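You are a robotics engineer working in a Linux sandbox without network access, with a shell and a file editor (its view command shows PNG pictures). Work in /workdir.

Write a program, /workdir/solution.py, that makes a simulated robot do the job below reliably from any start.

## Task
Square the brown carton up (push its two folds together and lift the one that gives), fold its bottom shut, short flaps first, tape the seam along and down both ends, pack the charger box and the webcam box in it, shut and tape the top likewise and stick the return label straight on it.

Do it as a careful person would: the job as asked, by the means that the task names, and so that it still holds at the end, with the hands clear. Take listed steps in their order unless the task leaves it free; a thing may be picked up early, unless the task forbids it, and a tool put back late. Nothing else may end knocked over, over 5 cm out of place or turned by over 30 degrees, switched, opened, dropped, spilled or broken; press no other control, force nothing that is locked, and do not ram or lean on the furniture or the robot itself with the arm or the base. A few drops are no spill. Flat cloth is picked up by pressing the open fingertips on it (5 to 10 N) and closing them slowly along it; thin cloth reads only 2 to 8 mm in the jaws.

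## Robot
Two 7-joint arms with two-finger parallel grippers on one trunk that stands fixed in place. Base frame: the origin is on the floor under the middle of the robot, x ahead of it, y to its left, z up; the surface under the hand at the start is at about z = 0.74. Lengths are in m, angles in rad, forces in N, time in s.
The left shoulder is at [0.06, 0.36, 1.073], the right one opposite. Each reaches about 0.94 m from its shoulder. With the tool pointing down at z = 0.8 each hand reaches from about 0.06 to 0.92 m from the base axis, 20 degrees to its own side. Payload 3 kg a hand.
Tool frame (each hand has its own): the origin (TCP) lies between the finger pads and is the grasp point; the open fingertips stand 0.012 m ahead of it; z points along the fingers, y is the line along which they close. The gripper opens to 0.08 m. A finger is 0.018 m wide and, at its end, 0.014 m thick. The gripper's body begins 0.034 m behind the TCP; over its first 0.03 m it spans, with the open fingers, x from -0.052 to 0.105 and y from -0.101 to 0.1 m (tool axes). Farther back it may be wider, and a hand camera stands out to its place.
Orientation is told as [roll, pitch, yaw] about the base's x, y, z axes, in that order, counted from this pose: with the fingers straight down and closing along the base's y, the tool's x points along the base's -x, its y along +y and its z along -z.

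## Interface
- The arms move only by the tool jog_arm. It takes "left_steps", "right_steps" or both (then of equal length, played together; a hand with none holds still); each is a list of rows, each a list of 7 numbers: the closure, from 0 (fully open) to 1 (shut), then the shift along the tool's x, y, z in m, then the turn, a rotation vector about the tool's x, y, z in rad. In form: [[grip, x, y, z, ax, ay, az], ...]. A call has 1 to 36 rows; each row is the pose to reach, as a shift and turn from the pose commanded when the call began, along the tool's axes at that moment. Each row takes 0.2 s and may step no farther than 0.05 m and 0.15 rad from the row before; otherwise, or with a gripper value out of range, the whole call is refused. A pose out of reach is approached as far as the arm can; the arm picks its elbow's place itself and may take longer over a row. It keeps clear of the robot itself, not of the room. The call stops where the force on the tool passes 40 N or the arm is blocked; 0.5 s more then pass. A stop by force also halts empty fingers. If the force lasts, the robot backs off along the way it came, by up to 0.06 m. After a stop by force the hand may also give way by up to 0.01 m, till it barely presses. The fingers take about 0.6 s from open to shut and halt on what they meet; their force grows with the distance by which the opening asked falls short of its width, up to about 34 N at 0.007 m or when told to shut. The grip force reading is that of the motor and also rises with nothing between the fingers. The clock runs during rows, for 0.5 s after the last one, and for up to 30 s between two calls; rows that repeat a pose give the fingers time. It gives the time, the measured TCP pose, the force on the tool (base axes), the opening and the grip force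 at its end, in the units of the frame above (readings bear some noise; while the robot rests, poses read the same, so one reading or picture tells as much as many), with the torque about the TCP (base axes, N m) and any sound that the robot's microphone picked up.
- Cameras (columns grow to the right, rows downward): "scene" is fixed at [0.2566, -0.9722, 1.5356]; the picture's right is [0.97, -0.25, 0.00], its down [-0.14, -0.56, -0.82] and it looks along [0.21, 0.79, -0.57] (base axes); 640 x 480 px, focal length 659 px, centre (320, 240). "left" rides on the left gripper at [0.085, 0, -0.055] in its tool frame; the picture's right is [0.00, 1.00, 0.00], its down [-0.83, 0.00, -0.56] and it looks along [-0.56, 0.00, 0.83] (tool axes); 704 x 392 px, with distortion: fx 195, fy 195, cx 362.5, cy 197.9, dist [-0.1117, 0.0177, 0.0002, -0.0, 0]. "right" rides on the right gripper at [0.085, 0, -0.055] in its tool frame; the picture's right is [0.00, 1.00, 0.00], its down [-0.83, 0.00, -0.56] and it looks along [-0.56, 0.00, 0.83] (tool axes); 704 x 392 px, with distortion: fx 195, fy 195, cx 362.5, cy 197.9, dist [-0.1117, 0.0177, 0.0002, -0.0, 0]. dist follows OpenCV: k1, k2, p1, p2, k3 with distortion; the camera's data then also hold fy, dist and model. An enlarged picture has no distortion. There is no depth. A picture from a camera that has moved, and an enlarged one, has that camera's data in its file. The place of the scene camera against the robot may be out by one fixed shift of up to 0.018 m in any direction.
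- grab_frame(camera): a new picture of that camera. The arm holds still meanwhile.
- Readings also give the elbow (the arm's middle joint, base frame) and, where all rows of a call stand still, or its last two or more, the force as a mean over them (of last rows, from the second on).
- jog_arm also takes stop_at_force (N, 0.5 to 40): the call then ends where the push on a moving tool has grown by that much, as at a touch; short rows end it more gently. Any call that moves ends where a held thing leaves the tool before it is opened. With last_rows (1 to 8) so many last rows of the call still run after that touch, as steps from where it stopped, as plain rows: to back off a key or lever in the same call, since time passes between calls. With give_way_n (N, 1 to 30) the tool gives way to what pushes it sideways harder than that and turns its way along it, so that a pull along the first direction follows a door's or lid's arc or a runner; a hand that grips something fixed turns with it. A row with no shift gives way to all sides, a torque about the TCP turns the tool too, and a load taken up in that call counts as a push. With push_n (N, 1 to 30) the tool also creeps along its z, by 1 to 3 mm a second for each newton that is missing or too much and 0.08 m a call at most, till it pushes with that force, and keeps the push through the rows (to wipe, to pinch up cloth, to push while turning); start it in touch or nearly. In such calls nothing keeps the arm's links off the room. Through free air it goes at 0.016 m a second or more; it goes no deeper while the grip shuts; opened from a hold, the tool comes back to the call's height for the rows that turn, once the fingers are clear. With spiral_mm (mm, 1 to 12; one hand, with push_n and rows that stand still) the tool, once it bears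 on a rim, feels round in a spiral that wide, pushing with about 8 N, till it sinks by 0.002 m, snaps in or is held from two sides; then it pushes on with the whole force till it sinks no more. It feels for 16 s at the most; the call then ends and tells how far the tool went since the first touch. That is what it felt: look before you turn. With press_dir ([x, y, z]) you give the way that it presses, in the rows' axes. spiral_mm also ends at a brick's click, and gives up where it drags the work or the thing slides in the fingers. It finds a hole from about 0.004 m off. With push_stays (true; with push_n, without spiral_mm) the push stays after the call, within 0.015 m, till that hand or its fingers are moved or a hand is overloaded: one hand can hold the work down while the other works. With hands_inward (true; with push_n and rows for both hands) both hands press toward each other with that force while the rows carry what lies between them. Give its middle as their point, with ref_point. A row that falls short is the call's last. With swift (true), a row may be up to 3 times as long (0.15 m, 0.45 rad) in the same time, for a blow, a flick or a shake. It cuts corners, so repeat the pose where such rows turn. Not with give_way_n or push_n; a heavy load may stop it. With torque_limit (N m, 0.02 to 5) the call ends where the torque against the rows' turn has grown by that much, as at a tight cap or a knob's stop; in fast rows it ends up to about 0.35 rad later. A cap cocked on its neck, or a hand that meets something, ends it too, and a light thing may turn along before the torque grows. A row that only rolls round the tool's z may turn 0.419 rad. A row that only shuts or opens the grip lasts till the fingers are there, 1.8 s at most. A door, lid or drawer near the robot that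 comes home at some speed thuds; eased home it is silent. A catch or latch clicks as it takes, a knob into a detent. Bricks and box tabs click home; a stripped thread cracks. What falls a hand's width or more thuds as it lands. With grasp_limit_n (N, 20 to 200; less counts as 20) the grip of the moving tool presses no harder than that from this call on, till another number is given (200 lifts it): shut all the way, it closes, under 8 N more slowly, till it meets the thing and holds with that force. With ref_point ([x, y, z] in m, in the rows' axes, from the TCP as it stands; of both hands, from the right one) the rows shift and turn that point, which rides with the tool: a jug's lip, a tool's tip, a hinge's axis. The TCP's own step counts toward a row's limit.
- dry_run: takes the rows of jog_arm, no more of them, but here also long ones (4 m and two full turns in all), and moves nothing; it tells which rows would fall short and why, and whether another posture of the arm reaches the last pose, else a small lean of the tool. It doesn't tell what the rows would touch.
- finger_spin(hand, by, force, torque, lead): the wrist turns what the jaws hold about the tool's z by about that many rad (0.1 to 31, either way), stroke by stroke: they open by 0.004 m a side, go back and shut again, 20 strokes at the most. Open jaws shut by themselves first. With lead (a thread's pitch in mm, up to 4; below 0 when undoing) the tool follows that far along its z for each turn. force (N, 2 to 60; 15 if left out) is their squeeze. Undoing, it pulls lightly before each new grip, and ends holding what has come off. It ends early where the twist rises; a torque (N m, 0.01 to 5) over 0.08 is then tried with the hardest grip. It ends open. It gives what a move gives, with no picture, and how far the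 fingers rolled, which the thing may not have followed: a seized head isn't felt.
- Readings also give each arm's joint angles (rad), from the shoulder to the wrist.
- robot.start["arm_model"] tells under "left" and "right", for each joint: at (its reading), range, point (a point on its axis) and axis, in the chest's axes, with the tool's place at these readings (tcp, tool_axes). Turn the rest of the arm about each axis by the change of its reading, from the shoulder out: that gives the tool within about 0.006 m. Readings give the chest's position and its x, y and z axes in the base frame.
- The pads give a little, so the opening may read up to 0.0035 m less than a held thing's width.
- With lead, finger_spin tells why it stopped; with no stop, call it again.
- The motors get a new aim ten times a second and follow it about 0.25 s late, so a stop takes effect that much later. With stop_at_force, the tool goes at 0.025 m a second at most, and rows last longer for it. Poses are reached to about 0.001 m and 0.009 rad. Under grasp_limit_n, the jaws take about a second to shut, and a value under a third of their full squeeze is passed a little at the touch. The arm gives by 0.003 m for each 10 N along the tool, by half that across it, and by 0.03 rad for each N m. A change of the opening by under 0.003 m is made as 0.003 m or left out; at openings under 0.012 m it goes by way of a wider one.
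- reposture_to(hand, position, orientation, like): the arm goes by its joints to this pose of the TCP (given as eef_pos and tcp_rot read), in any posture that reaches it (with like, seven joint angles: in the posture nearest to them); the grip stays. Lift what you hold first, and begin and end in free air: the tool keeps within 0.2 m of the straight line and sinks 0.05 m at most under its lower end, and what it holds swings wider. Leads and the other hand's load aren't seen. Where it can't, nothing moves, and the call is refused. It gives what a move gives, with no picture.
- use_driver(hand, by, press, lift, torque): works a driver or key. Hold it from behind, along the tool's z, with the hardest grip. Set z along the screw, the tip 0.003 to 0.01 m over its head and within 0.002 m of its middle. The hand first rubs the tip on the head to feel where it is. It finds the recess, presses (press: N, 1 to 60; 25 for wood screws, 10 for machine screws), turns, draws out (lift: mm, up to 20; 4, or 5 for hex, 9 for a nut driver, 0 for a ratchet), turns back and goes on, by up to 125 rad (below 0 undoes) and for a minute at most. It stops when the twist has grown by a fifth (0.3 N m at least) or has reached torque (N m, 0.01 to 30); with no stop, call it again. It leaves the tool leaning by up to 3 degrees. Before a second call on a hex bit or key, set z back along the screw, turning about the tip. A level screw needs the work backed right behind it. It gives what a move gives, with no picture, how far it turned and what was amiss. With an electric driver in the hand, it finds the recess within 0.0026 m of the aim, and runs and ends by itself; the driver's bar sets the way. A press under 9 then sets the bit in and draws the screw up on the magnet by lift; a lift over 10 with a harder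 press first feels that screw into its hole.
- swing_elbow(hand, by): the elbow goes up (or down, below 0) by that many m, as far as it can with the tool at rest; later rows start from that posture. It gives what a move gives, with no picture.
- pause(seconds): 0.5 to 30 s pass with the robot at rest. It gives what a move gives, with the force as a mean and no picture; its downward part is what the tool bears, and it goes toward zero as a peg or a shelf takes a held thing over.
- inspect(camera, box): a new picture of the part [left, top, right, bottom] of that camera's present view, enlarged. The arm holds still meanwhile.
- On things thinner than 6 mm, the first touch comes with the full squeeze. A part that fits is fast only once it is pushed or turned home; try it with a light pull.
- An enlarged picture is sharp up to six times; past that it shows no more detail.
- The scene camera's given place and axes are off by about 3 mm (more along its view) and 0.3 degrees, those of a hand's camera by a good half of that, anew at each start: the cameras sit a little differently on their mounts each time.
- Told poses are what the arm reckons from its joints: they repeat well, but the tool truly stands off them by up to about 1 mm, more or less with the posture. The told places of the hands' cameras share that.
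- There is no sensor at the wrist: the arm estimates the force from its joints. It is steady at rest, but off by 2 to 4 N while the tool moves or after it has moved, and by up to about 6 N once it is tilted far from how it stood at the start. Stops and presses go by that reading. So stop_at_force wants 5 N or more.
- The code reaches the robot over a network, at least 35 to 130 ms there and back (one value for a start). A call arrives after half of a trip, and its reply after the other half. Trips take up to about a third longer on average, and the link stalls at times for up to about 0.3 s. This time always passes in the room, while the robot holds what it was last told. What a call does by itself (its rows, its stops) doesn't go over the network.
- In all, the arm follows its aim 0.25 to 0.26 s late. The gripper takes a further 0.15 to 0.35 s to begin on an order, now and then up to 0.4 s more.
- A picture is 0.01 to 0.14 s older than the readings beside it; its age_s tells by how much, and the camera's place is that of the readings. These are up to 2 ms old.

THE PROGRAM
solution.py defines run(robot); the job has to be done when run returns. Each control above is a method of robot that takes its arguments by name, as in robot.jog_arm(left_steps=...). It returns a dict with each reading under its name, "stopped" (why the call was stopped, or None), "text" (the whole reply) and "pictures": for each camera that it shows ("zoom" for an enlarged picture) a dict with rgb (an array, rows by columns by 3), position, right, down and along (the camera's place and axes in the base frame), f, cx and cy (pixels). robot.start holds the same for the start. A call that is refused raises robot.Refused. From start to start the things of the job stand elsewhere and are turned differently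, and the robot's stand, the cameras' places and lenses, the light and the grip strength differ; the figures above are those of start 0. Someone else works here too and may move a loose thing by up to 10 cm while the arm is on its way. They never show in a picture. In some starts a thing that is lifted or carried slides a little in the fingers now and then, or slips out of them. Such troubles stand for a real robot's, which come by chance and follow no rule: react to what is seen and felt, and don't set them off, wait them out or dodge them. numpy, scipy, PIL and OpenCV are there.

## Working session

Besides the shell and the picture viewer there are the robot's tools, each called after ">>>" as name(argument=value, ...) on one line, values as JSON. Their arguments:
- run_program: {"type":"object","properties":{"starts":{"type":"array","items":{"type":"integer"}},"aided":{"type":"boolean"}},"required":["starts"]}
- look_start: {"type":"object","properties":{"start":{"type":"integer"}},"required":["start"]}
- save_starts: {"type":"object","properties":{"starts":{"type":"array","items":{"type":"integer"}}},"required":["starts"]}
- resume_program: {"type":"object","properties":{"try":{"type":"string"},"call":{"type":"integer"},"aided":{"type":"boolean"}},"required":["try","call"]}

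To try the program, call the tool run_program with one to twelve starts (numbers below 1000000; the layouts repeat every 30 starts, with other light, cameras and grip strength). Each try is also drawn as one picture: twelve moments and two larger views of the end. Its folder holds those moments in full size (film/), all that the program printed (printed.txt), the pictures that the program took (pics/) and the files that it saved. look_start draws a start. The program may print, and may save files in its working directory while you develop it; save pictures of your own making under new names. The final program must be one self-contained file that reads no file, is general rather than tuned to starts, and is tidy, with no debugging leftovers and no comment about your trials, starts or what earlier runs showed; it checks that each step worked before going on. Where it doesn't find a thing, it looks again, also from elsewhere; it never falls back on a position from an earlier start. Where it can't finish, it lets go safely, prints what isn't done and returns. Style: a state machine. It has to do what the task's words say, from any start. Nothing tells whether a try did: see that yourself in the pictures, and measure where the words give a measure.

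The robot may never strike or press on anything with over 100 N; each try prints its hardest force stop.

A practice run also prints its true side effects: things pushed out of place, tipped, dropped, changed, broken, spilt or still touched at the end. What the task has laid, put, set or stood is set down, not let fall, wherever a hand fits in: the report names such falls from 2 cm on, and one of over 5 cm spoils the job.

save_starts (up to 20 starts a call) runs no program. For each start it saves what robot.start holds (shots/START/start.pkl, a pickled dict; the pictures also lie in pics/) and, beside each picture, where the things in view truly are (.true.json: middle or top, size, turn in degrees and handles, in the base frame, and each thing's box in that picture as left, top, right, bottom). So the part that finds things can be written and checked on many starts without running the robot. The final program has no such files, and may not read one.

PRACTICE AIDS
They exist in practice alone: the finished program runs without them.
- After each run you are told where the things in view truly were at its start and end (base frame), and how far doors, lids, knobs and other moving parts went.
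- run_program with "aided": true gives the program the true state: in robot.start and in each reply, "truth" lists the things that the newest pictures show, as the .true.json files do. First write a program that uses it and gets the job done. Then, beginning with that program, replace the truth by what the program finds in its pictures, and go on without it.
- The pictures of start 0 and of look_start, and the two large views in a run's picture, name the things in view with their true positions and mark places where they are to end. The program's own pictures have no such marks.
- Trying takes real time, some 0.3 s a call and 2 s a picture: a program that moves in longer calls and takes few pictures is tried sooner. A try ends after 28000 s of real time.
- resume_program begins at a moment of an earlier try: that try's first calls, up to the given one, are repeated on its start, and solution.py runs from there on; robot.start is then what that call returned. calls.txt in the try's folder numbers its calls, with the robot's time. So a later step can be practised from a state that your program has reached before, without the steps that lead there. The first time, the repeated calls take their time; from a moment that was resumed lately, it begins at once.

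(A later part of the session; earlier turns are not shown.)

```bash
cd /workdir; cat src/e_rig.py src/f_see.py src/g_eyes.py
```

```text
# ---------------------------------------------------------------- the robot

class Trouble(Exception):
    """A step did not work out."""


class Rig:
    """The robot with its newest readings and the poses it was last told; moves are given in the base frame."""

    def __init__(self, robot):
        self.robot = robot
        self.readings = dict(robot.start)
        self.aim = {hand: self.pose(hand) for hand in HANDS}
        self.closure = dict.fromkeys(HANDS, 0.0)
        self.sounds = []

    def call(self, control, **arguments):
        reply = getattr(self.robot, control)(**arguments)
        self.readings.update(reply)
        self.sounds += re.findall(r'\w+', str(reply.get('heard') or ''))
        return reply

    def pose(self, hand):
        turn = Rotation.from_euler('xyz', self.readings[hand + '_tcp_rot']).as_matrix()
        return Pose(vec(*self.readings[hand + '_eef_pos']), turn @ DOWN)

    def force(self, hand):
        return vec(*self.readings[hand + '_wrist_force'])

    def width(self, hand):
        return self.readings[hand + '_width']

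    @property
    def postures(self):
        return {hand: vec(*self.readings[hand + '_joint angles']) for hand in HANDS}

    def move(self, steps, stride=0.03, turn=0.12, closure=None, **options):
        """Takes the hands through the steps ({hand: pose}, one or a list). Gives why it was stopped, if it was."""
        steps = [steps] if isinstance(steps, dict) else list(steps)
        if closure is not None:
            self.closure.update(dict.fromkeys(steps[0], closure))
        fine = subdivide([self.aim, *steps], stride, turn)
        while fine:
            count = next((i for i, step in enumerate(fine[:36])
                          if any(self.aim[hand].gap_to(pose)[1] > 1.3 for hand, pose in step.items())), 36)
            batch, fine = fine[:count], fine[count:]
            rows = {hand + '_steps': [self.row(hand, step[hand]) for step in batch] for hand in batch[0]}
            stopped = self.call('jog_arm', **rows, **options)['stopped']
            self.aim.update(batch[-1])
            if not stopped and any(pose.gap_to(self.pose(hand))[0] > 0.02 for hand, pose in batch[-1].items()):
                stopped = 'a hand fell short of its aim'
            if stopped:
                self.aim = {hand: self.pose(hand) for hand in HANDS}
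                return stopped
        return None

    def row(self, hand, pose):
        change = self.aim[hand].inverse() @ pose
        return [self.closure[hand], *change.p.tolist(), *Rotation.from_matrix(change.R).as_rotvec().tolist()]

    def go(self, steps, **options):
        """A move that is not meant to be stopped."""
        stopped = self.move(steps, **options)
        if stopped:
            raise Trouble(f'a move was stopped: {stopped}')

    def grip(self, closure, *hands):
        self.go([{hand: self.aim[hand] for hand in hands}] * 3, closure=closure)

    def wait(self, seconds):
        self.call('pause', seconds=seconds)

    def repose(self, hand, pose, like):
        try:
            stopped = self.call('reposture_to', hand=hand, position=pose.p.tolist(), like=like.tolist(),
                                orientation=Rotation.from_matrix(pose.R @ DOWN).as_euler('xyz').tolist())['stopped']
        except self.robot.Refused as refusal:
            raise Trouble(f'a change of posture was refused: {refusal}') from None
        self.aim[hand] = pose
        if stopped:
            self.aim = {hand: self.pose(hand) for hand in HANDS}
            raise Trouble(f'a change of posture was stopped: {stopped}')

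    def picture(self, camera, box=None):
        if box is None:
            return self.call('grab_frame', camera=camera)['pictures'][camera]
        return self.call('inspect', camera=camera, box=box)['pictures']['zoom']

# ---------------------------------------------------------------- seeing

class View:
    """A picture of a hand's camera. Colours are told against the grey of the table top."""

    def __init__(self, picture, arms):
        self.camera = Pose(vec(*picture['position']),
                           np.column_stack([picture['right'], picture['down'], picture['along']]))
        self.focus, self.centre = vec(picture['f'], picture['fy']), vec(picture['cx'], picture['cy'])
        self.bend = picture['dist'][:2]
        self.rgb = cv2.GaussianBlur(picture['rgb'].astype(np.float32), (0, 0), 0.7) + 2
        self.size = self.rgb.shape[1::-1]
        rows, columns = np.indices(self.rgb.shape[:2])
        bent = (np.dstack([columns, rows]) - self.centre) / self.focus
        straight = bent
        for _ in range(12):
            straight = 0.3 * straight + 0.7 * bent / self.bending(straight)
        rays = np.dstack([straight, np.ones(rows.shape)]) @ self.camera.R.T
        self.rays = (rays / np.linalg.norm(rays, axis=2, keepdims=True)).astype(np.float32)
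        self.open = ~self.hidden_by(*arms)
        self.on_table = self.rays[..., 2] < -0.6
        self.maps = {}

    def bending(self, points):
        square = (points * points).sum(-1, keepdims=True)
        return 1 + square * (self.bend[0] + square * self.bend[1])

    def project(self, points):
        local = self.camera.inverse() @ points
        straight = local[..., :2] / np.maximum(local[..., 2:], 0.01)
        straight = straight / np.maximum(1, np.linalg.norm(straight, axis=-1, keepdims=True) / 3.5)
        return self.centre + self.focus * straight * self.bending(straight)

    def hidden_by(self, centres, radii):
        offsets = centres - self.camera.p
        distances = np.linalg.norm(offsets, axis=1)
        apart = distances > radii + 0.02
        toward = (offsets / distances[:, None])[apart].astype(np.float32)
        covered = (self.rays[::4, ::4] @ toward.T > np.sqrt(1 - (radii / distances)[apart] ** 2)).any(2)
        return cv2.resize(cv2.dilate(covered.astype(np.uint8), np.ones((3, 3))), self.size) > 0

    def silhouette(self, faces):
        mask = np.zeros(self.open.shape, np.uint8)
        for outline in np.round(self.project(faces) * 16).astype(np.int32):
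            cv2.fillPoly(mask, [outline], 1, cv2.LINE_8, 4)
        return mask

    def table_colour(self, usual):
        """The log colour that the table top has, or would have, at each pixel."""
        logs = np.log(self.rgb)
        tint = logs[..., [0, 2]] - logs[..., 1:2]
        grey = area = self.on_table & self.open & (self.rgb[..., 1] > 50)
        middle = usual[[0, 2]] - usual[1]
        for reach in (0.16, 0.1, 0.07, 0.05, 0.05):
            grey = area & (np.linalg.norm(tint - middle, axis=2) < reach)
            if grey.sum() < 3000:
                return np.broadcast_to(usual, logs.shape), usual
            middle = np.median(tint[grey], 0)
        level = np.median(logs[grey, 1])
        field = np.full(grey.shape, level, np.float32)
        for above in (0.2, 0.12, 0.1):
            off = logs[..., 1] - field
            weight = (grey & (off < above) & (off > -0.3)).astype(np.float32)
            field = (smooth(weight * logs[..., 1]) + 0.01 * level) / (smooth(weight) + 0.01)
        cast = vec(middle[0], 0, middle[1])
        return field[..., None] + cast, level + cast

    def classify(self, usual):
        """Makes a map for each kind of surface, from -1 (surely not) through 0 (unknown) to 1; gives the table's colour."""
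        reference, usual = self.table_colour(usual)
        red, green, blue = (np.log(self.rgb) - reference).astype(np.float32).transpose(2, 0, 1)
        redness, blueness = red - green, blue - green
        tint = np.hypot(redness, blueness)
        warmth, blush = 1.45 * redness - 2.15 * blueness, redness + 0.68 * blueness
        lit = (self.rgb[..., 1] - 14) / 8
        white = np.minimum((green - 0.14) / 0.1, (0.16 - tint) / 0.04)
        dark = np.minimum((-0.4 - green) / 0.25, (-0.08 - warmth) / 0.15)
        grey = np.minimum((0.1 - tint) / 0.05, (green + 0.7) / 0.2)
        cream = np.minimum.reduce([(redness - blueness - 0.035) / 0.03, (green + 0.3) / 0.2, (0.2 - tint) / 0.05])
        kinds = {'card': np.minimum.reduce([(warmth - 0.5) / 0.4, (0.3 - blush) / 0.1, lit]),
                 'tape': np.minimum((warmth - 1.6) / 0.3, lit),
                 'roll': np.minimum.reduce([(warmth - 0.6) / 0.5, (0.4 - blush) / 0.2, lit]),
                 'red': np.minimum((blush - 0.4) / 0.35, lit),
                 'teal': np.minimum((-redness - 0.18) / 0.15, lit),
                 'white': white, 'feeder': np.maximum(dark, white), 'paper': np.maximum(cream, white),
                 'table': np.maximum(grey, -0.15)}
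        for kind, values in kinds.items():
            values = np.clip(values, -1, 1)
            if kind in ('card', 'roll', 'paper', 'feeder', 'white'):
                values = np.where(self.on_table, values, np.clip(values, -0.1 if kind == 'paper' else -1, 0.1))
            self.maps[kind] = values * self.open
        return usual

    def evidence(self, kind, faces):
        mask = self.silhouette(faces)
        return cv2.mean(self.maps[kind], mask)[0] * cv2.countNonZero(mask)

    def sample(self, kind, points):
        """A map's values at points in space; 0 outside the picture."""
        pixels = self.project(points).astype(np.float32)
        return cv2.remap(self.maps[kind], pixels[..., 0], pixels[..., 1], cv2.INTER_LINEAR)


def smooth(image):
    small = cv2.resize(image, None, fx=0.125, fy=0.125, interpolation=cv2.INTER_AREA)
    return cv2.resize(cv2.GaussianBlur(small, (0, 0), 5), image.shape[::-1])


def quad(*corners):
    corners = np.array(corners, float)
    shares = np.linspace(0, 1, 6, endpoint=False)[:, None, None]
    return (corners + shares * (np.roll(corners, -1, 0) - corners)).swapaxes(0, 1).reshape(1, -1, 3)


def plate(x0, x1, y0, y1, z):
    return quad((x0, y0, z), (x1, y0, z), (x1, y1, z), (x0, y1, z))


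def disc(x, y, z, radius):
    return np.array([[(x + radius * cosd(angle), y + radius * sind(angle), z) for angle in range(0, 360, 15)]])


def prism(face, height):
    """A level plate with the sides that reach from it down by a height."""
    rim = face[0, ::6]
    sides = [quad(a, b, b - height * Z, a - height * Z) for a, b in zip(rim, np.roll(rim, -1, 0))]
    return np.vstack([face, *sides])


class Shape(namedtuple('Shape', 'parts turns extras', defaults=[()])):
    """What a thing looks like: parts(*extras) gives (kind of surface, faces) pairs in the thing's frame.

    It is sought in the given turns against the table. Extras are further measures, each as (usual value, spread).
    """

    @property
    def usual_parts(self):
        return self.parts(*(usual for usual, _ in self.extras))


Sight = namedtuple('Sight', 'place extras match')


def fit(views, shape, start, steps, rounds):
    """Climbs from (x, y, yaw, *extras) to where the shape covers the most of its colours."""
    usual, spread = np.reshape(shape.extras, (-1, 2)).T

    def cost(values):
        return -evidence(views, shape, values) + 30 * (((values[3:] - usual) / spread) ** 2).sum()
    values = vec(*start)
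    for shrink in (1, 0.4, 0.15)[:rounds]:
        simplex = values + np.vstack([np.zeros(len(values)), np.diag(shrink * vec(*steps, *spread))])
        result = minimize(cost, values, method='Nelder-Mead',
                          options={'initial_simplex': simplex, 'maxfev': 18 * len(values), 'xatol': 0, 'fatol': 0})
        values = result.x
    return -result.fun, values


def evidence(views, shape, values):
    place = spot(*values[:3])
    return sum(view.evidence(kind, place @ faces) for kind, faces in shape.parts(*values[3:]) for view in views)


def match(views, shape, place, extras):
    """Near 1 where the shape is filled with its colours and they end at its outline; 0 if it is out of sight."""
    inside, around = [], []
    for view in views:
        for kind, faces in shape.parts(*extras):
            mask = view.silhouette(place @ faces)
            rim = cv2.dilate(mask, np.ones((13, 13))) > cv2.dilate(mask, np.ones((3, 3)))
            inside.append(view.maps[kind][(mask > 0) & view.open & view.on_table])
            around.append(view.maps[kind][rim & view.open & view.on_table])
    inside, around = np.concatenate(inside), np.concatenate(around)
    if len(inside) < 150 or len(around) < 50:
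        return 0.0
    return (inside > 0).mean() - (around > 0).mean()


def likely_places(views, shape, area, count=5):
    """Rough places (x, y, yaw) where the shape's plan covers the most of its colours, as seen from above."""
    cell = max(0.005, max(np.ptp(faces[..., :2]) for _, faces in shape.usual_parts) / 50)
    x, y = (np.arange(-half, half, cell) for half in area.half[:2])
    ground = area.pose @ np.dstack([*np.meshgrid(x, y), np.zeros((len(y), len(x)))]) * (1, 1, 0) + TABLE_Z * Z
    layers = [(faces, sum(view.sample(kind, ground + np.median(faces[..., 2]) * Z) for view in views))
              for kind, faces in shape.usual_parts]
    found = []
    for turn in shape.turns:
        total = 0
        for faces, seen in layers:
            plan = np.zeros((81, 81), np.float32)
            for outline in np.round((faces @ rot(Z, turn).T)[..., :2] / cell + 40).astype(np.int32):
                cv2.fillPoly(plan, [outline], 1)
            total = total + cv2.filter2D(seen, -1, plan, borderType=cv2.BORDER_CONSTANT)
        for peak in np.argwhere((total == cv2.dilate(total, np.ones((15, 15)))) & (total > max(0, total.max() / 2))):
            found.append((total[tuple(peak)], *ground[tuple(peak)][:2], area.pose.yaw + turn))
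    chosen = []
    for _, *place in sorted(found, reverse=True):
        if all(math.dist(place[:2], other[:2]) > 0.04 or abs(wrap(place[2] - other[2])) > 25 for other in chosen):
            chosen.append(place)
    return chosen[:count]


def locate(views, shape, area, expected=None):
    """Where a thing lies: near the expected place, or else anywhere in the area."""
    usual = [value for value, _ in shape.extras]

    def sight(starts):
        rough = [fit(views, shape, start, (0.012, 0.012, 7), 1) for start in starts]
        _, values = fit(views, shape, max(rough, key=lambda result: result[0])[1], (0.004, 0.004, 2), 3)
        place = spot(*values[:3])
        return Sight(place, values[3:], match(views, shape, place, values[3:]))
    best = Sight(None, None, 0.0)
    if expected is not None:
        best = sight([(*expected.p[:2], expected.yaw, *usual)])
        if best.match > 0.7 and best.place.gap_to(expected)[0] < 0.02:
            return best
    starts = [(*place, *usual) for place in likely_places(views, shape, area)]
    return max([best, sight(starts)], key=lambda found: found.match) if starts else best


# ---------------------------------------------------------------- what the things look like

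def rigid(*parts):
    return lambda: parts


def lying_carton(angle):
    """The squared carton on its long wall, open toward the robot."""
    reach = LONG_WALL / 2 + FLAP
    upper = vec(0, -WIDTH * cosd(angle), WIDTH * sind(angle) + BOARD)
    corners = [vec(0, -END, 0), vec(0, END, 0), vec(0, END, BOARD) + upper, vec(0, -END, BOARD) + upper]
    return [('card', np.vstack([quad(a - reach * X, a + reach * X, b + reach * X, b - reach * X)
                                for a, b in zip(corners, corners[1:] + corners[:1])]))]


def standing_carton(top, closed, near, far, left, right):
    """The carton with its long flaps' creases at that height and its upper flaps folded in by these angles."""
    faces = [plate(-SIDE, SIDE, -END, END, 0)] if closed else []
    for out, along, angle, crease in ((-SIDE * X, END * Y, near, top), (SIDE * X, END * Y, far, top),
                                      (END * Y, SIDE * X, left, top - BOARD), (-END * Y, SIDE * X, right, top - BOARD)):
        hinge, span = out + crease * Z, along - 1.5 * BOARD * unit(along)
        edge = hinge + FLAP * (cosd(angle) * Z - sind(angle) * unit(out))
        faces += [quad(out - along, out + along, hinge + along, hinge - along),
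                  quad(hinge - span, hinge + span, edge + span, edge - span)]
    return [('card', np.vstack(faces))]


def standing(top, closed, long, short):
    return Shape(lambda *angles: standing_carton(top, closed, *angles), range(-60, 61, 15), (long, long, short, short))


def parcel(kind, length, width, height):
    top = plate(-length / 2, length / 2, -width / 2, width / 2, height)
    return Shape(rigid((kind, top if kind == 'white' else prism(top, height))), range(0, 180, 15))


TABLE_TOP = plate(-0.275, 0.275, -0.4, 0.4, 0)
TABLE = Shape(rigid(('table', TABLE_TOP)), range(-70, 71, 10))
LEAFLET_TOP = vec(0.116, 0, 0.28)
LEAFLET = Shape(rigid(('paper', quad(-0.21 * Y, 0.21 * Y, 0.21 * Y + LEAFLET_TOP, -0.21 * Y + LEAFLET_TOP))), (-15, 0, 15))
FLAT_CARTON = Shape(rigid(('card', plate(-0.1265, 0.1265, -0.185, 0.185, 0.006))), range(-60, 61, 10))
LYING_CARTON = Shape(lying_carton, range(-60, 61, 15), ((90, 15),))
GUN = Shape(rigid(('roll', np.vstack([disc(*ROLL, z, 0.0625) for z in (0.005, 0.03, 0.052)])),
                  *[('red', prism(plate(-0.058, 0.069, -0.01, 0.01, 0.045), 0.03)),
                    ('red', disc(*ROLL, 0.052, 0.037))] * 2), range(0, 360, 10))
LABEL_HALF, LABEL_HEIGHT = vec(0.057, 0.038), 0.075
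LABEL = Shape(rigid(('feeder', prism(plate(-0.026, 0.085, -0.06, 0.06, 0.073), 0.073)),
                    *[('white', plate(-0.057, 0.057, -0.038, 0.038, LABEL_HEIGHT))] * 2), range(-60, 61, 15))


# ---------------------------------------------------------------- what is known of the table

LOOKOUTS = [both(lambda side: Pose(vec(x, y + 0.23 * side, z), DOWN))
            for x, y, z in ((0.415, -0.15, 1.2), (0.47, -0.08, 1.17), (0.38, -0.22, 1.24))]


def straight(x, y, yaw=0.0):
    return Pose(vec(x, y, 0), rot(Z, yaw))


class World:
    """Where the things are, and what they look like at present."""

    def __init__(self):
        self.shapes = {'leaflet': LEAFLET, 'carton': FLAT_CARTON, 'tape gun': GUN, 'label': LABEL,
                       **{name: parcel(box.kind, *box.size) for name, box in PARCELS.items()}}
        self.places = {}
        self.extras = {}
        self.carton_size = (0.1265, 0.185, 0.013)
        self.greys = dict.fromkeys(HANDS, np.log(vec(146, 146, 142)))
        self.views = {}

    @property
    def area(self):
        return Block.on(self.places['table'], (-0.3, -0.43, 0), (0.3, 0.43, 0))

    def outline(self, name):
        parts = self.shapes[name].parts(*self.extras[name]) if name in self.extras else self.shapes[name].usual_parts
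        return self.places[name] @ np.vstack([faces for _, faces in parts])

    def classify(self, ignored=()):
        """Tells the colours of the newest views. Those of the ignored things do not count as anything else's."""
        for hand, view in self.views.items():
            if 'table' in self.places:
                view.on_table = view.silhouette(self.places['table'] @ TABLE_TOP) > 0
            for name in ignored:
                if name in self.places:
                    view.on_table &= cv2.dilate(view.silhouette(self.outline(name)), np.ones((5, 5))) == 0
            self.greys[hand] = view.classify(self.greys[hand])

    def spy(self, name):
        """Looks for a thing in the newest views, and tells whether it was found."""
        if name == 'table':
            self.classify()
            sight = locate(self.views.values(), TABLE, Block.on(spot(0, 0, 0), (0.1, -0.9, 0), (1.2, 0.7, 0)))
        else:
            self.classify(LOOKALIKES[name])
            expected = self.places.get(name, self.places['table'] @ straight(0.11, 0) if name == 'leaflet' else None)
            sight = locate(self.views.values(), self.shapes[name], self.area, expected)
        if sight.match < LEAST_MATCH.get(name, 0.55):
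            return False
        self.places[name], self.extras[name] = sight.place, sight.extras
        return True

    def expect_carton(self, place, shape, size):
        self.places['carton'], self.shapes['carton'], self.carton_size = place, shape, size
        self.extras.pop('carton', None)

    def blocks(self, carton=None):
        """The things as obstacles, by name; the carton may be thought of as standing elsewhere."""
        if 'table' not in self.places:
            return {'table': Block.on(spot(0, 0, 0), (0.2, -1, -0.1), (1.2, 1, 0.1))}
        places = {**self.places, 'carton': carton or self.places.get('carton')}
        half = vec(*self.carton_size)
        extents = {'table': [((-0.275, -0.4, -0.1), (0.275, 0.4, 0), 0)],
                   'carton': [(half * (-1, -1, 0), half, 0)],
                   'tape gun': [((-0.06, -0.012, 0), (0.07, 0.012, 0.047), 0), ((0.18, -0.05, 0), (0.248, 0.01, 0.056), 0)],
                   'label': [((-0.03, -0.06, 0), (0.085, 0.06, 0.076), 0), ((-0.057, -0.038, 0.07), (0, 0.038, 0.076), 0)],
                   **{name: [(vec(*box.size) * (-0.5, -0.5, 0), vec(*box.size) * (0.5, 0.5, 1), 0)]
                      for name, box in PARCELS.items()}}
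        blocks = {(name, index): Block.on(places[name], low, high, 0.01)
                  for name, parts in extents.items() if places.get(name) for index, (low, high, _) in enumerate(parts)}
        if 'tape gun' in places:
            for turn in (0, 60, 120):
                blocks['tape gun', turn + 2] = Block.on(places['tape gun'] @ straight(*ROLL, turn),
                                                        (-0.053, -0.022, 0), (0.053, 0.022, 0.058), 0.01)
        if 'leaflet' in places:
            board = Pose(LEAFLET_TOP / 2, axes(LEAFLET_TOP, X))
            blocks['leaflet', 0] = Block(places['leaflet'] @ board, vec(0.003, 0.21, 0.152), 0.03)
        blocks['wall', 0] = Block.on(places['table'], (0.28, -2, -1), (1, 2, 2))
        return blocks

    def scene(self, *touched, carton=None):
        blocks = self.blocks(carton)
        return Scene({key: block for key, block in blocks.items() if key[0] not in touched},
                     {key: block for key, block in blocks.items() if key[0] in touched})

    def room(self, place, half):
        """How far the carton, of that half size, would be at a place from the other things and the table's edges."""
        rim = place @ np.vstack([plate(-half[0], half[0], -half[1], half[1], 0.02)[0],
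                                 plate(-half[0], half[0], -half[1], half[1], 0.002)[0]])
        others = [block.clearance(rim, 0) for (name, _), block in self.blocks().items() if name not in ('table', 'carton')]
        inset = (vec(0.275, 0.4) - np.abs(self.places['table'].inverse() @ rim)[:, :2]).min()
        return min(others), inset


LOOKALIKES = {'leaflet': (), 'carton': ('leaflet',), 'tape gun': ('leaflet',), 'label': ('leaflet',),
              'charger box': ('leaflet', 'label'), 'webcam box': ('leaflet',)}
LEAST_MATCH = {'table': 0.3, 'leaflet': 0.4, 'tape gun': 0.5}
```

```bash
cd /workdir; cat src/h_job.py
```

```text
# ---------------------------------------------------------------- the job

class Job:
    """The state machine. Each state returns the next one."""

    def __init__(self, robot):
        self.rig = Rig(robot)
        self.planner = Planner(robot.start)
        self.world = World()
        self.upright = False
        self.gun_place = None
        self.work_place = None
        self.to_pack = list(PARCELS)

    def run(self, state):
        while state:
            state = state()

    # ------------------------------------------------------------ looking

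    def look(self, hands=HANDS):
        postures = self.rig.postures
        balls = [self.planner.arms[hand].balls(postures[hand], hand_balls(self.rig.width(hand))) for hand in HANDS]
        arms = [np.concatenate(part) for part in zip(*balls)]
        self.world.views = {hand: View(self.rig.picture(hand), arms) for hand in hands}

    def find(self, name):
        """Finds a thing in the newest views, or else from other places."""
        for lookout in (None, *LOOKOUTS):
            if lookout:
                self.approach({'lookout': [lookout]}, self.world.scene())
                self.look()
            if self.world.spy(name):
                return self.world.places[name]
        raise Trouble(f'the {name} was not found')

    # ------------------------------------------------------------ getting there

    def shape_hands(self, closure, gun=False):
        """Tells the planner how wide the hands will be, and whether the gun is held."""
        self.planner.tool_balls = dict.fromkeys(HANDS, hand_balls(0.08 * (1 - closure)))
        if gun:
            self.planner.tool_balls['right'] = np.vstack([hand_balls(0.02), GUN_BALLS])

    def best(self, options, scene, enough=0.75):
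        """The option (a list of steps) with the best plan, as its key and that plan."""
        best = None
        for key, steps in options.items():
            plan = self.planner.rate(steps, scene, self.planner.parked)
            if best is None or plan.merit > best[1].merit:
                best = key, plan
            if plan.merit > enough:
                break
        return best

    def travel(self, goals, poses=None):
        """Takes the arms by their joints to the goal postures, ending on the poses where those are given."""
        merit, legs = self.planner.route(goals, self.world.scene(), self.rig.postures)
        if merit < 0:
            raise Trouble('there is no clear way for the arms')
        for index, (hand, passing) in enumerate(legs):
            arm, now = self.planner.arms[hand], self.rig.postures[hand]
            stops = []
            for posture in passing:
                count = math.ceil(np.abs(posture - now).max() / 0.7)
                stops += [now + (posture - now) * k / count for k in range(1, count + 1)]
                now = posture
            for posture in stops:
                self.rig.repose(hand, arm.pose(posture), posture)
        if poses:
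            self.rig.go(poses)

    def approach(self, options, scene):
        """Brings the hands to the first step of the best option, and gives its key."""
        key, plan = self.best(options, scene)
        if plan.merit < 0:
            raise Trouble(f'the arms have no room ({plan.why})')
        self.travel(plan.postures, options[key][0])
        return key

    def hover(self, name, options, closure, touched=()):
        """Comes over a thing for the best of options(place), until it is seen to lie there still.

        Gives its place and the key of the option.
        """
        for _ in range(4):
            place = self.world.places[name]
            self.shape_hands(closure)
            key = self.approach(options(place), self.world.scene(name, *touched))
            hands = list(options(place)[key][0])
            self.rig.grip(closure, *hands)
            self.look(hands)
            aims = dict(self.rig.aim)
            found = self.find(name)
            far, angle = found.gap_to(place)
            if far < 0.015 and angle < 0.1 and all(aims[hand] is self.rig.aim[hand] for hand in HANDS):
                return found, key
        raise Trouble(f'the {name} does not stay where it was seen')

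    def squeeze(self, step, gap, inward, force, stride):
        """Closes the hands in on the carton, from a gap, till they press with that force. Gives the gap then."""
        def pressure():
            return (self.rig.force('left') - self.rig.force('right')) @ inward / 2
        free = pressure()
        self.rig.go(step(gap), stride=0.004)
        while pressure() - free < force:
            gap -= stride
            if gap < -0.02:
                raise Trouble('the carton is not between the hands')
            self.rig.go(step(gap))
        return gap

    # ------------------------------------------------------------ choosing places

    def places_by(self, candidates, half, least_room, merits, enough):
        """The first of the candidate places that is good enough, else the best. merits(place) yields its ratings."""
        best = (-1.0, None)
        for place in candidates:
            others, inset = self.world.room(place, half)
            if others < least_room[0] or inset < least_room[1]:
                continue
            merit = 1.0
            for rating in merits(place):
                merit = min(merit, rating)
                if merit <= best[0]:
                    break
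            best = max(best, (merit, place), key=lambda option: option[0])
            if best[0] >= enough:
                break
        return best

    def merit(self, options, closure, carton, *touched, gun=False):
        self.shape_hands(closure, gun)
        return self.best(options, self.world.scene('carton', *touched, carton=carton), 0.6)[1].merit

    def open_places(self):
        """Places well out on the table, where the hands can roll the carton between them."""
        table = self.world.places['table']
        places = [table @ straight(x, y, yaw) for x in (-0.15, -0.11, -0.07, -0.04) for y in (-0.08, -0.04, 0, 0.04, 0.08)
                  for yaw in {0, round(-table.yaw / 2)}]
        return sorted(places, key=lambda place: np.linalg.norm(place.p[:2] - (0.47, -0.13)) + abs(place.yaw) / 500)

    def landing(self, turnovers, start, wanted=None, enough=0.55):
        """Where to set the carton down after turning it: at the wanted place if possible. Gives merit and place."""
        def merits(end):
            if min(self.world.room(start.toward(end, share), (SIDE, END))[0] for share in (0.3, 0.6)) < 0.005:
                yield -1.0
            yield self.merit({way: way.outline(start, end) for way in turnovers}, 0.55, start)
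        return self.places_by([wanted] * bool(wanted) + self.open_places()[:14], (SIDE, END), (0.03, 0.015), merits, enough)

    def choose_work_place(self):
        """A place where the flaps can be folded and taped."""
        crease, table = UPRIGHT if self.upright else BOTTOM_UP, self.world.places['table']
        places = [table @ straight(x, y, yaw) for x in (-0.175, -0.155, -0.13) for y in np.arange(-0.15, 0.11, 0.035)
                  for yaw in (10, 0, -8, -16, -24, -32)]
        places.sort(key=lambda place: np.linalg.norm(place.p[:2] - (0.39, -0.18)) + abs(place.yaw + 17) / 250)

        def merits(place):
            yield self.merit({0: along(place, taping(crease + BOARD))}, 0.35, place, 'tape gun', gun=True)
            yield self.merit(short_options(place, crease), 0, place)
            yield self.merit(long_options(place, crease, self.upright), 1, place)
        merit, self.work_place = self.places_by(places, (SIDE, END), (0.03, 0.015), merits, 0.55)
        if merit < 0:
            raise Trouble('there is no place to work on the carton')

    # ------------------------------------------------------------ states

    def survey(self):
        self.approach({'lookout': [LOOKOUTS[0]]}, self.world.scene())
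        self.look()
        for name in ('table', *self.world.shapes):
            self.find(name)
        return self.make_room

    def make_room(self):
        """Slides the flat carton aside if the hands would not fit beside it."""
        start = self.world.places['carton']
        shifts = [(x, y, yaw) for x in np.arange(-0.075, 0.08, 0.025) for y in np.arange(-0.06, 0.07, 0.015)
                  for yaw in range(-24, 25, 8)]
        shifts.sort(key=lambda shift: math.hypot(shift[0], shift[1], shift[2] / 400))

        def merits(place):
            if place.gap_to(start)[0] > 0.001 and self.world.room(start.toward(place, 0.5), (0.1265, 0.185))[0] < 0.002:
                yield -1.0
            yield self.merit({0: along(place, squaring())}, 0.6, place, 'table')
            yield self.landing(STANDING_UP, place @ straight(0, -0.01), enough=0.4)[0]
        merit, place = self.places_by([start @ straight(*shift) for shift in shifts], (0.1265, 0.185), (0.002, -0.03), merits, 0.4)
        if merit < 0:
            raise Trouble('there is no room beside the carton')
        far, angle = place.gap_to(start)
        if far < 0.001 and angle < 0.01:
            return self.square
        start, _ = self.hover('carton', lambda at: {0: [placed(at, on_flat(0.18)), placed(at, on_flat(0.01)),
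                                                        placed(place, on_flat(0.01))]}, 0.6, ['table'])
        self.rig.go(placed(start, on_flat(0.03)))
        self.rig.go(placed(start, on_flat(0.005)), stride=0.005)
        self.rig.go([placed(start.toward(place, share), on_flat(0.005)) for share in (0.25, 0.5, 0.75, 1)], stride=0.008)
        self.rig.go(placed(place, on_flat(0.1)), stride=0.02)
        self.world.places['carton'] = place
        return self.square

    def square(self):
        rig = self.rig
        place, _ = self.hover('carton', lambda at: {0: along(at, squaring())}, 0.6, ['table'])
        rig.go(placed(place, raised(on_folds(0, gap=0.007), 0.022)))
        rig.go(placed(place, on_folds(0, gap=0.007)), stride=0.005, stop_at_force=15)
        gap = self.squeeze(lambda gap: placed(place, on_folds(0, gap=gap)), -0.002, place.R[:, 1], 23, 0.001)
        rig.go(along(place, opening((4, 6, 9, 12, 16, *range(20, 131, 5)), gap)), stride=0.007)
        rig.wait(20)
        rig.go(along(place, letting_down(gap)), stride=0.007)
        left, right = (place.inverse() @ rig.aim[hand] for hand in HANDS)
        rig.go(placed(place, {'left': left.shifted(0.01 * Y)}), stride=0.002)
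        rig.go(along(place, [{'left': left.shifted(vec(0, 0.03, 0.06)), 'right': right.shifted(vec(0, -0.01, 0.01))},
                             {'left': left.shifted(vec(0, 0.07, 0.23)), 'right': right.shifted(vec(0, -0.04, 0.1))}]))
        self.world.expect_carton(place @ straight(0, -0.01), LYING_CARTON, (TUBE / 2, END + 0.01, 0.16))
        return self.stand_up

    def turn(self, turnovers, wanted):
        """Clamps the carton by its end walls, turns it and sets it down; gives where."""
        rig = self.rig
        merit, end = self.landing(turnovers, self.world.places['carton'], wanted)
        if merit < 0:
            raise Trouble('there is no room to turn the carton')
        start, way = self.hover('carton', lambda at: {way: way.outline(at, end) for way in turnovers}, 0.55)
        rig.go(placed(start, way.taking(0.02)), stride=0.02)
        gap = self.squeeze(lambda gap: placed(start, way.taking(gap)), 0.0, start.R[:, 1], 11, 0.0015)
        rig.go(way.way(start, end, gap), stride=0.015, turn=0.09)
        rig.go(placed(end, way.leaving(gap)), stride=0.003)
        rig.go(placed(end, way.leaving(0.02)), stride=0.005)
        rig.go(way.outline(start, end)[-1])
        return end

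    def stand_up(self):
        self.choose_work_place()
        end = self.turn(STANDING_UP, self.work_place)
        self.world.expect_carton(end, standing(BOTTOM_UP, False, (0, 5), (0, 5)), (SIDE, END, TUBE))
        return self.carry

    @property
    def crease(self):
        return UPRIGHT if self.upright else BOTTOM_UP

    def carry(self):
        rig, end = self.rig, self.work_place
        far, angle = end.gap_to(self.world.places['carton'])
        if far > 0.01 or angle > 0.05:
            start, _ = self.hover('carton', lambda at: {0: carrying(self.crease, at, end)}, 0.4)
            steps = carrying(self.crease, start, end)
            rig.go(steps[1], stride=0.02)
            rig.grip(1, *HANDS)
            rig.go(steps[2:-1], stride=0.015, turn=0.06)
            rig.grip(0.4, *HANDS)
            rig.go(steps[-1])
            self.world.places['carton'] = end
        return self.spread if self.upright else self.fold_short

    def fold_short(self):
        rig, crease = self.rig, self.crease
        place, lean = self.hover('carton', lambda at: short_options(at, crease), 0)
        steps = short_options(place, crease)[lean]
        rig.go(steps[1], stride=0.02)
        rig.go(steps[2:-3], stride=0.008)
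        rig.wait(15)
        rig.go(steps[-3], stride=0.008)
        rig.go(steps[-2:])
        long = (-52, 12) if self.upright else (0, 5)
        self.world.expect_carton(place, standing(crease, self.upright, long, (87, 5)), self.world.carton_size)
        return self.fold_long

    def fold_long(self):
        rig, crease = self.rig, self.crease
        place, near = self.hover('carton', lambda at: long_options(at, crease, self.upright), 1)
        steps = long_options(place, crease, self.upright)[near]
        rig.go(steps[1], stride=0.02)
        rig.go(steps[2:-3], stride=0.008)
        rig.wait(10)
        rig.go(steps[-3:], stride=0.015)
        self.world.expect_carton(place, standing(crease, self.upright, (53, 8), (87, 2)), (SIDE, END, crease + 0.055))
        return self.take_gun

    def take_gun(self):
        rig = self.rig
        place, _ = self.hover('tape gun', lambda at: {0: along(at, taking_gun())}, 0.3, ['table'])
        over, near, grip = along(place, taking_gun())
        rig.go(near)
        rig.go(grip, stride=0.012)
        rig.grip(1, 'right')
        if not 0.015 < rig.width('right') < 0.027:
            raise Trouble('the tape gun was not gripped')
        rig.go(near, stride=0.01)
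        rig.go(over)
        self.gun_place = self.world.places.pop('tape gun')
        return self.tape

    def tape(self):
        rig, top = self.rig, self.crease + BOARD
        self.shape_hands(0.35, gun=True)
        self.approach({0: along(self.world.places['carton'], taping(top))}, self.world.scene('carton'))
        rig.grip(0.35, 'left')
        self.look()
        place = self.find('carton')
        first, aside, last = (place @ pose for pose in holding(top))

        def roll(*way, **options):
            rig.go([{'right': place @ rolling(s, top + up, lean)} for s, up, lean in way], **options)

        def hold(pose):
            rig.go([{'left': pose.shifted(0.08 * Z)}, {'left': pose.shifted(0.05 * Z)}])
            rig.go({'left': pose.shifted(-0.005 * Z)}, stride=0.006)
        hold(first)
        roll((0.145, 0.0, -10), (0.14, -0.04, -10), stride=0.02)
        rig.sounds.clear()
        s = 0.126
        while not rig.sounds and s > 0.108:
            s -= 0.0015
            roll((s, -0.04, -10), (s, -0.04, -10), stride=0.005)
        s -= 0.002
        for point in ((s, -0.02, -10), (s, 0, -10), (s - 0.002, 0.007, -10), (0.11, 0.009, -10), (0.085, 0.0085, -10)):
            roll(point, stride=0.004)
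        rig.go([{'left': first.shifted(0.04 * Z)}, {'left': aside}])
        for point in ((0.06, 0.0085, -10), (0.03, 0.008, 0), (0, 0.0075, 10), (-0.045, 0.0065, 25), (-0.09, 0.0055, 40)):
            roll(point, stride=0.005, turn=0.05)
        hold(last)
        for point in ((-0.105, 0.006, 48), (-0.116, 0.006, 50), (-0.123, 0.001, 50), (-0.122, -0.006, 50), (-0.117, -0.012, 50),
                      (-0.116, -0.025, 50), (-0.116, -0.04, 50), (-0.117, -0.04, 44), (-0.118, -0.04, 41), (-0.118, -0.04, 38)):
            roll(point, stride=0.005, turn=0.05)
        roll((-0.16, -0.04, 41), stride=0.005)
        roll((-0.2, 0.1, 30), stride=0.02)
        rig.go({'left': last.shifted(0.1 * Z)})
        self.world.expect_carton(place, standing(self.crease, self.upright, (90, 1), (90, 1)), (SIDE, END, top))
        return self.put_gun_back

    def put_gun_back(self):
        rig = self.rig
        over, near, grip = steps = along(self.gun_place, taking_gun())
        self.shape_hands(0.35, gun=True)
        self.approach({0: steps}, self.world.scene('table'))
        rig.go(near)
        rig.move(grip, stride=0.005, stop_at_force=10)
        rig.grip(0.3, 'right')
        rig.go(over)
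        self.world.places['tape gun'], self.gun_place = self.gun_place, None
        return self.stick_label if self.upright else self.turn_over

    def turn_over(self):
        self.upright = True
        self.choose_work_place()
        end = self.turn(TURNING_OVER, self.work_place)
        self.world.expect_carton(end, standing(UPRIGHT, True, (0, 5), (0, 5)), (SIDE, END, UPRIGHT + FLAP))
        return self.carry

    def spread(self):
        rig = self.rig
        place, near = self.hover('carton', lambda at: {near: along(at, spreading(near)) for near in HANDS}, 1)
        steps = along(place, spreading(near))
        rig.go(steps[1], stride=0.02)
        rig.go(steps[2:-3], stride=0.008)
        rig.wait(6)
        rig.go(steps[-3:], stride=0.015)
        self.world.expect_carton(place, standing(UPRIGHT, True, (-52, 12), (0, 5)), (SIDE + 0.06, END, UPRIGHT + FLAP))
        return self.pack

    def pack(self):
        rig, name = self.rig, self.to_pack[0]
        box, carton = PARCELS[name], self.world.places['carton']

        def options(at):
            return {(turn, facing): box.packing(at, turn, carton, facing) for facing in (-1, 1) for turn in (0, 180)}
        place, key = self.hover(name, options, 0.08, ['table', 'carton'])
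        _, take, lifted, over, leave = options(place)[key]
        rig.go(raised(take, 0.04))
        rig.go(take, stride=0.008)
        rig.grip(1, 'left')
        rig.go(raised(take, 0.03), stride=0.01)
        rig.go([lifted, over])
        self.world.places.pop(name)
        rig.go(raised(leave, 0.03), stride=0.015)
        rig.move(leave, stride=0.004, stop_at_force=7)
        rig.grip(0.1, 'left')
        rig.go(over, stride=0.02)
        self.to_pack.pop(0)
        return self.pack if self.to_pack else self.fold_short

    def stick_label(self):
        return None


def along(place, steps):
    return [placed(place, step) for step in steps]


def short_options(place, crease):
    return {lean: along(place, short_fold(crease, lean)) for lean in (0, 15)}


def long_options(place, crease, spread):
    return {near: along(place, long_fold(crease, spread, near)) for near in HANDS}


def run(robot):
    job = Job(robot)
    job.run(job.survey)
```

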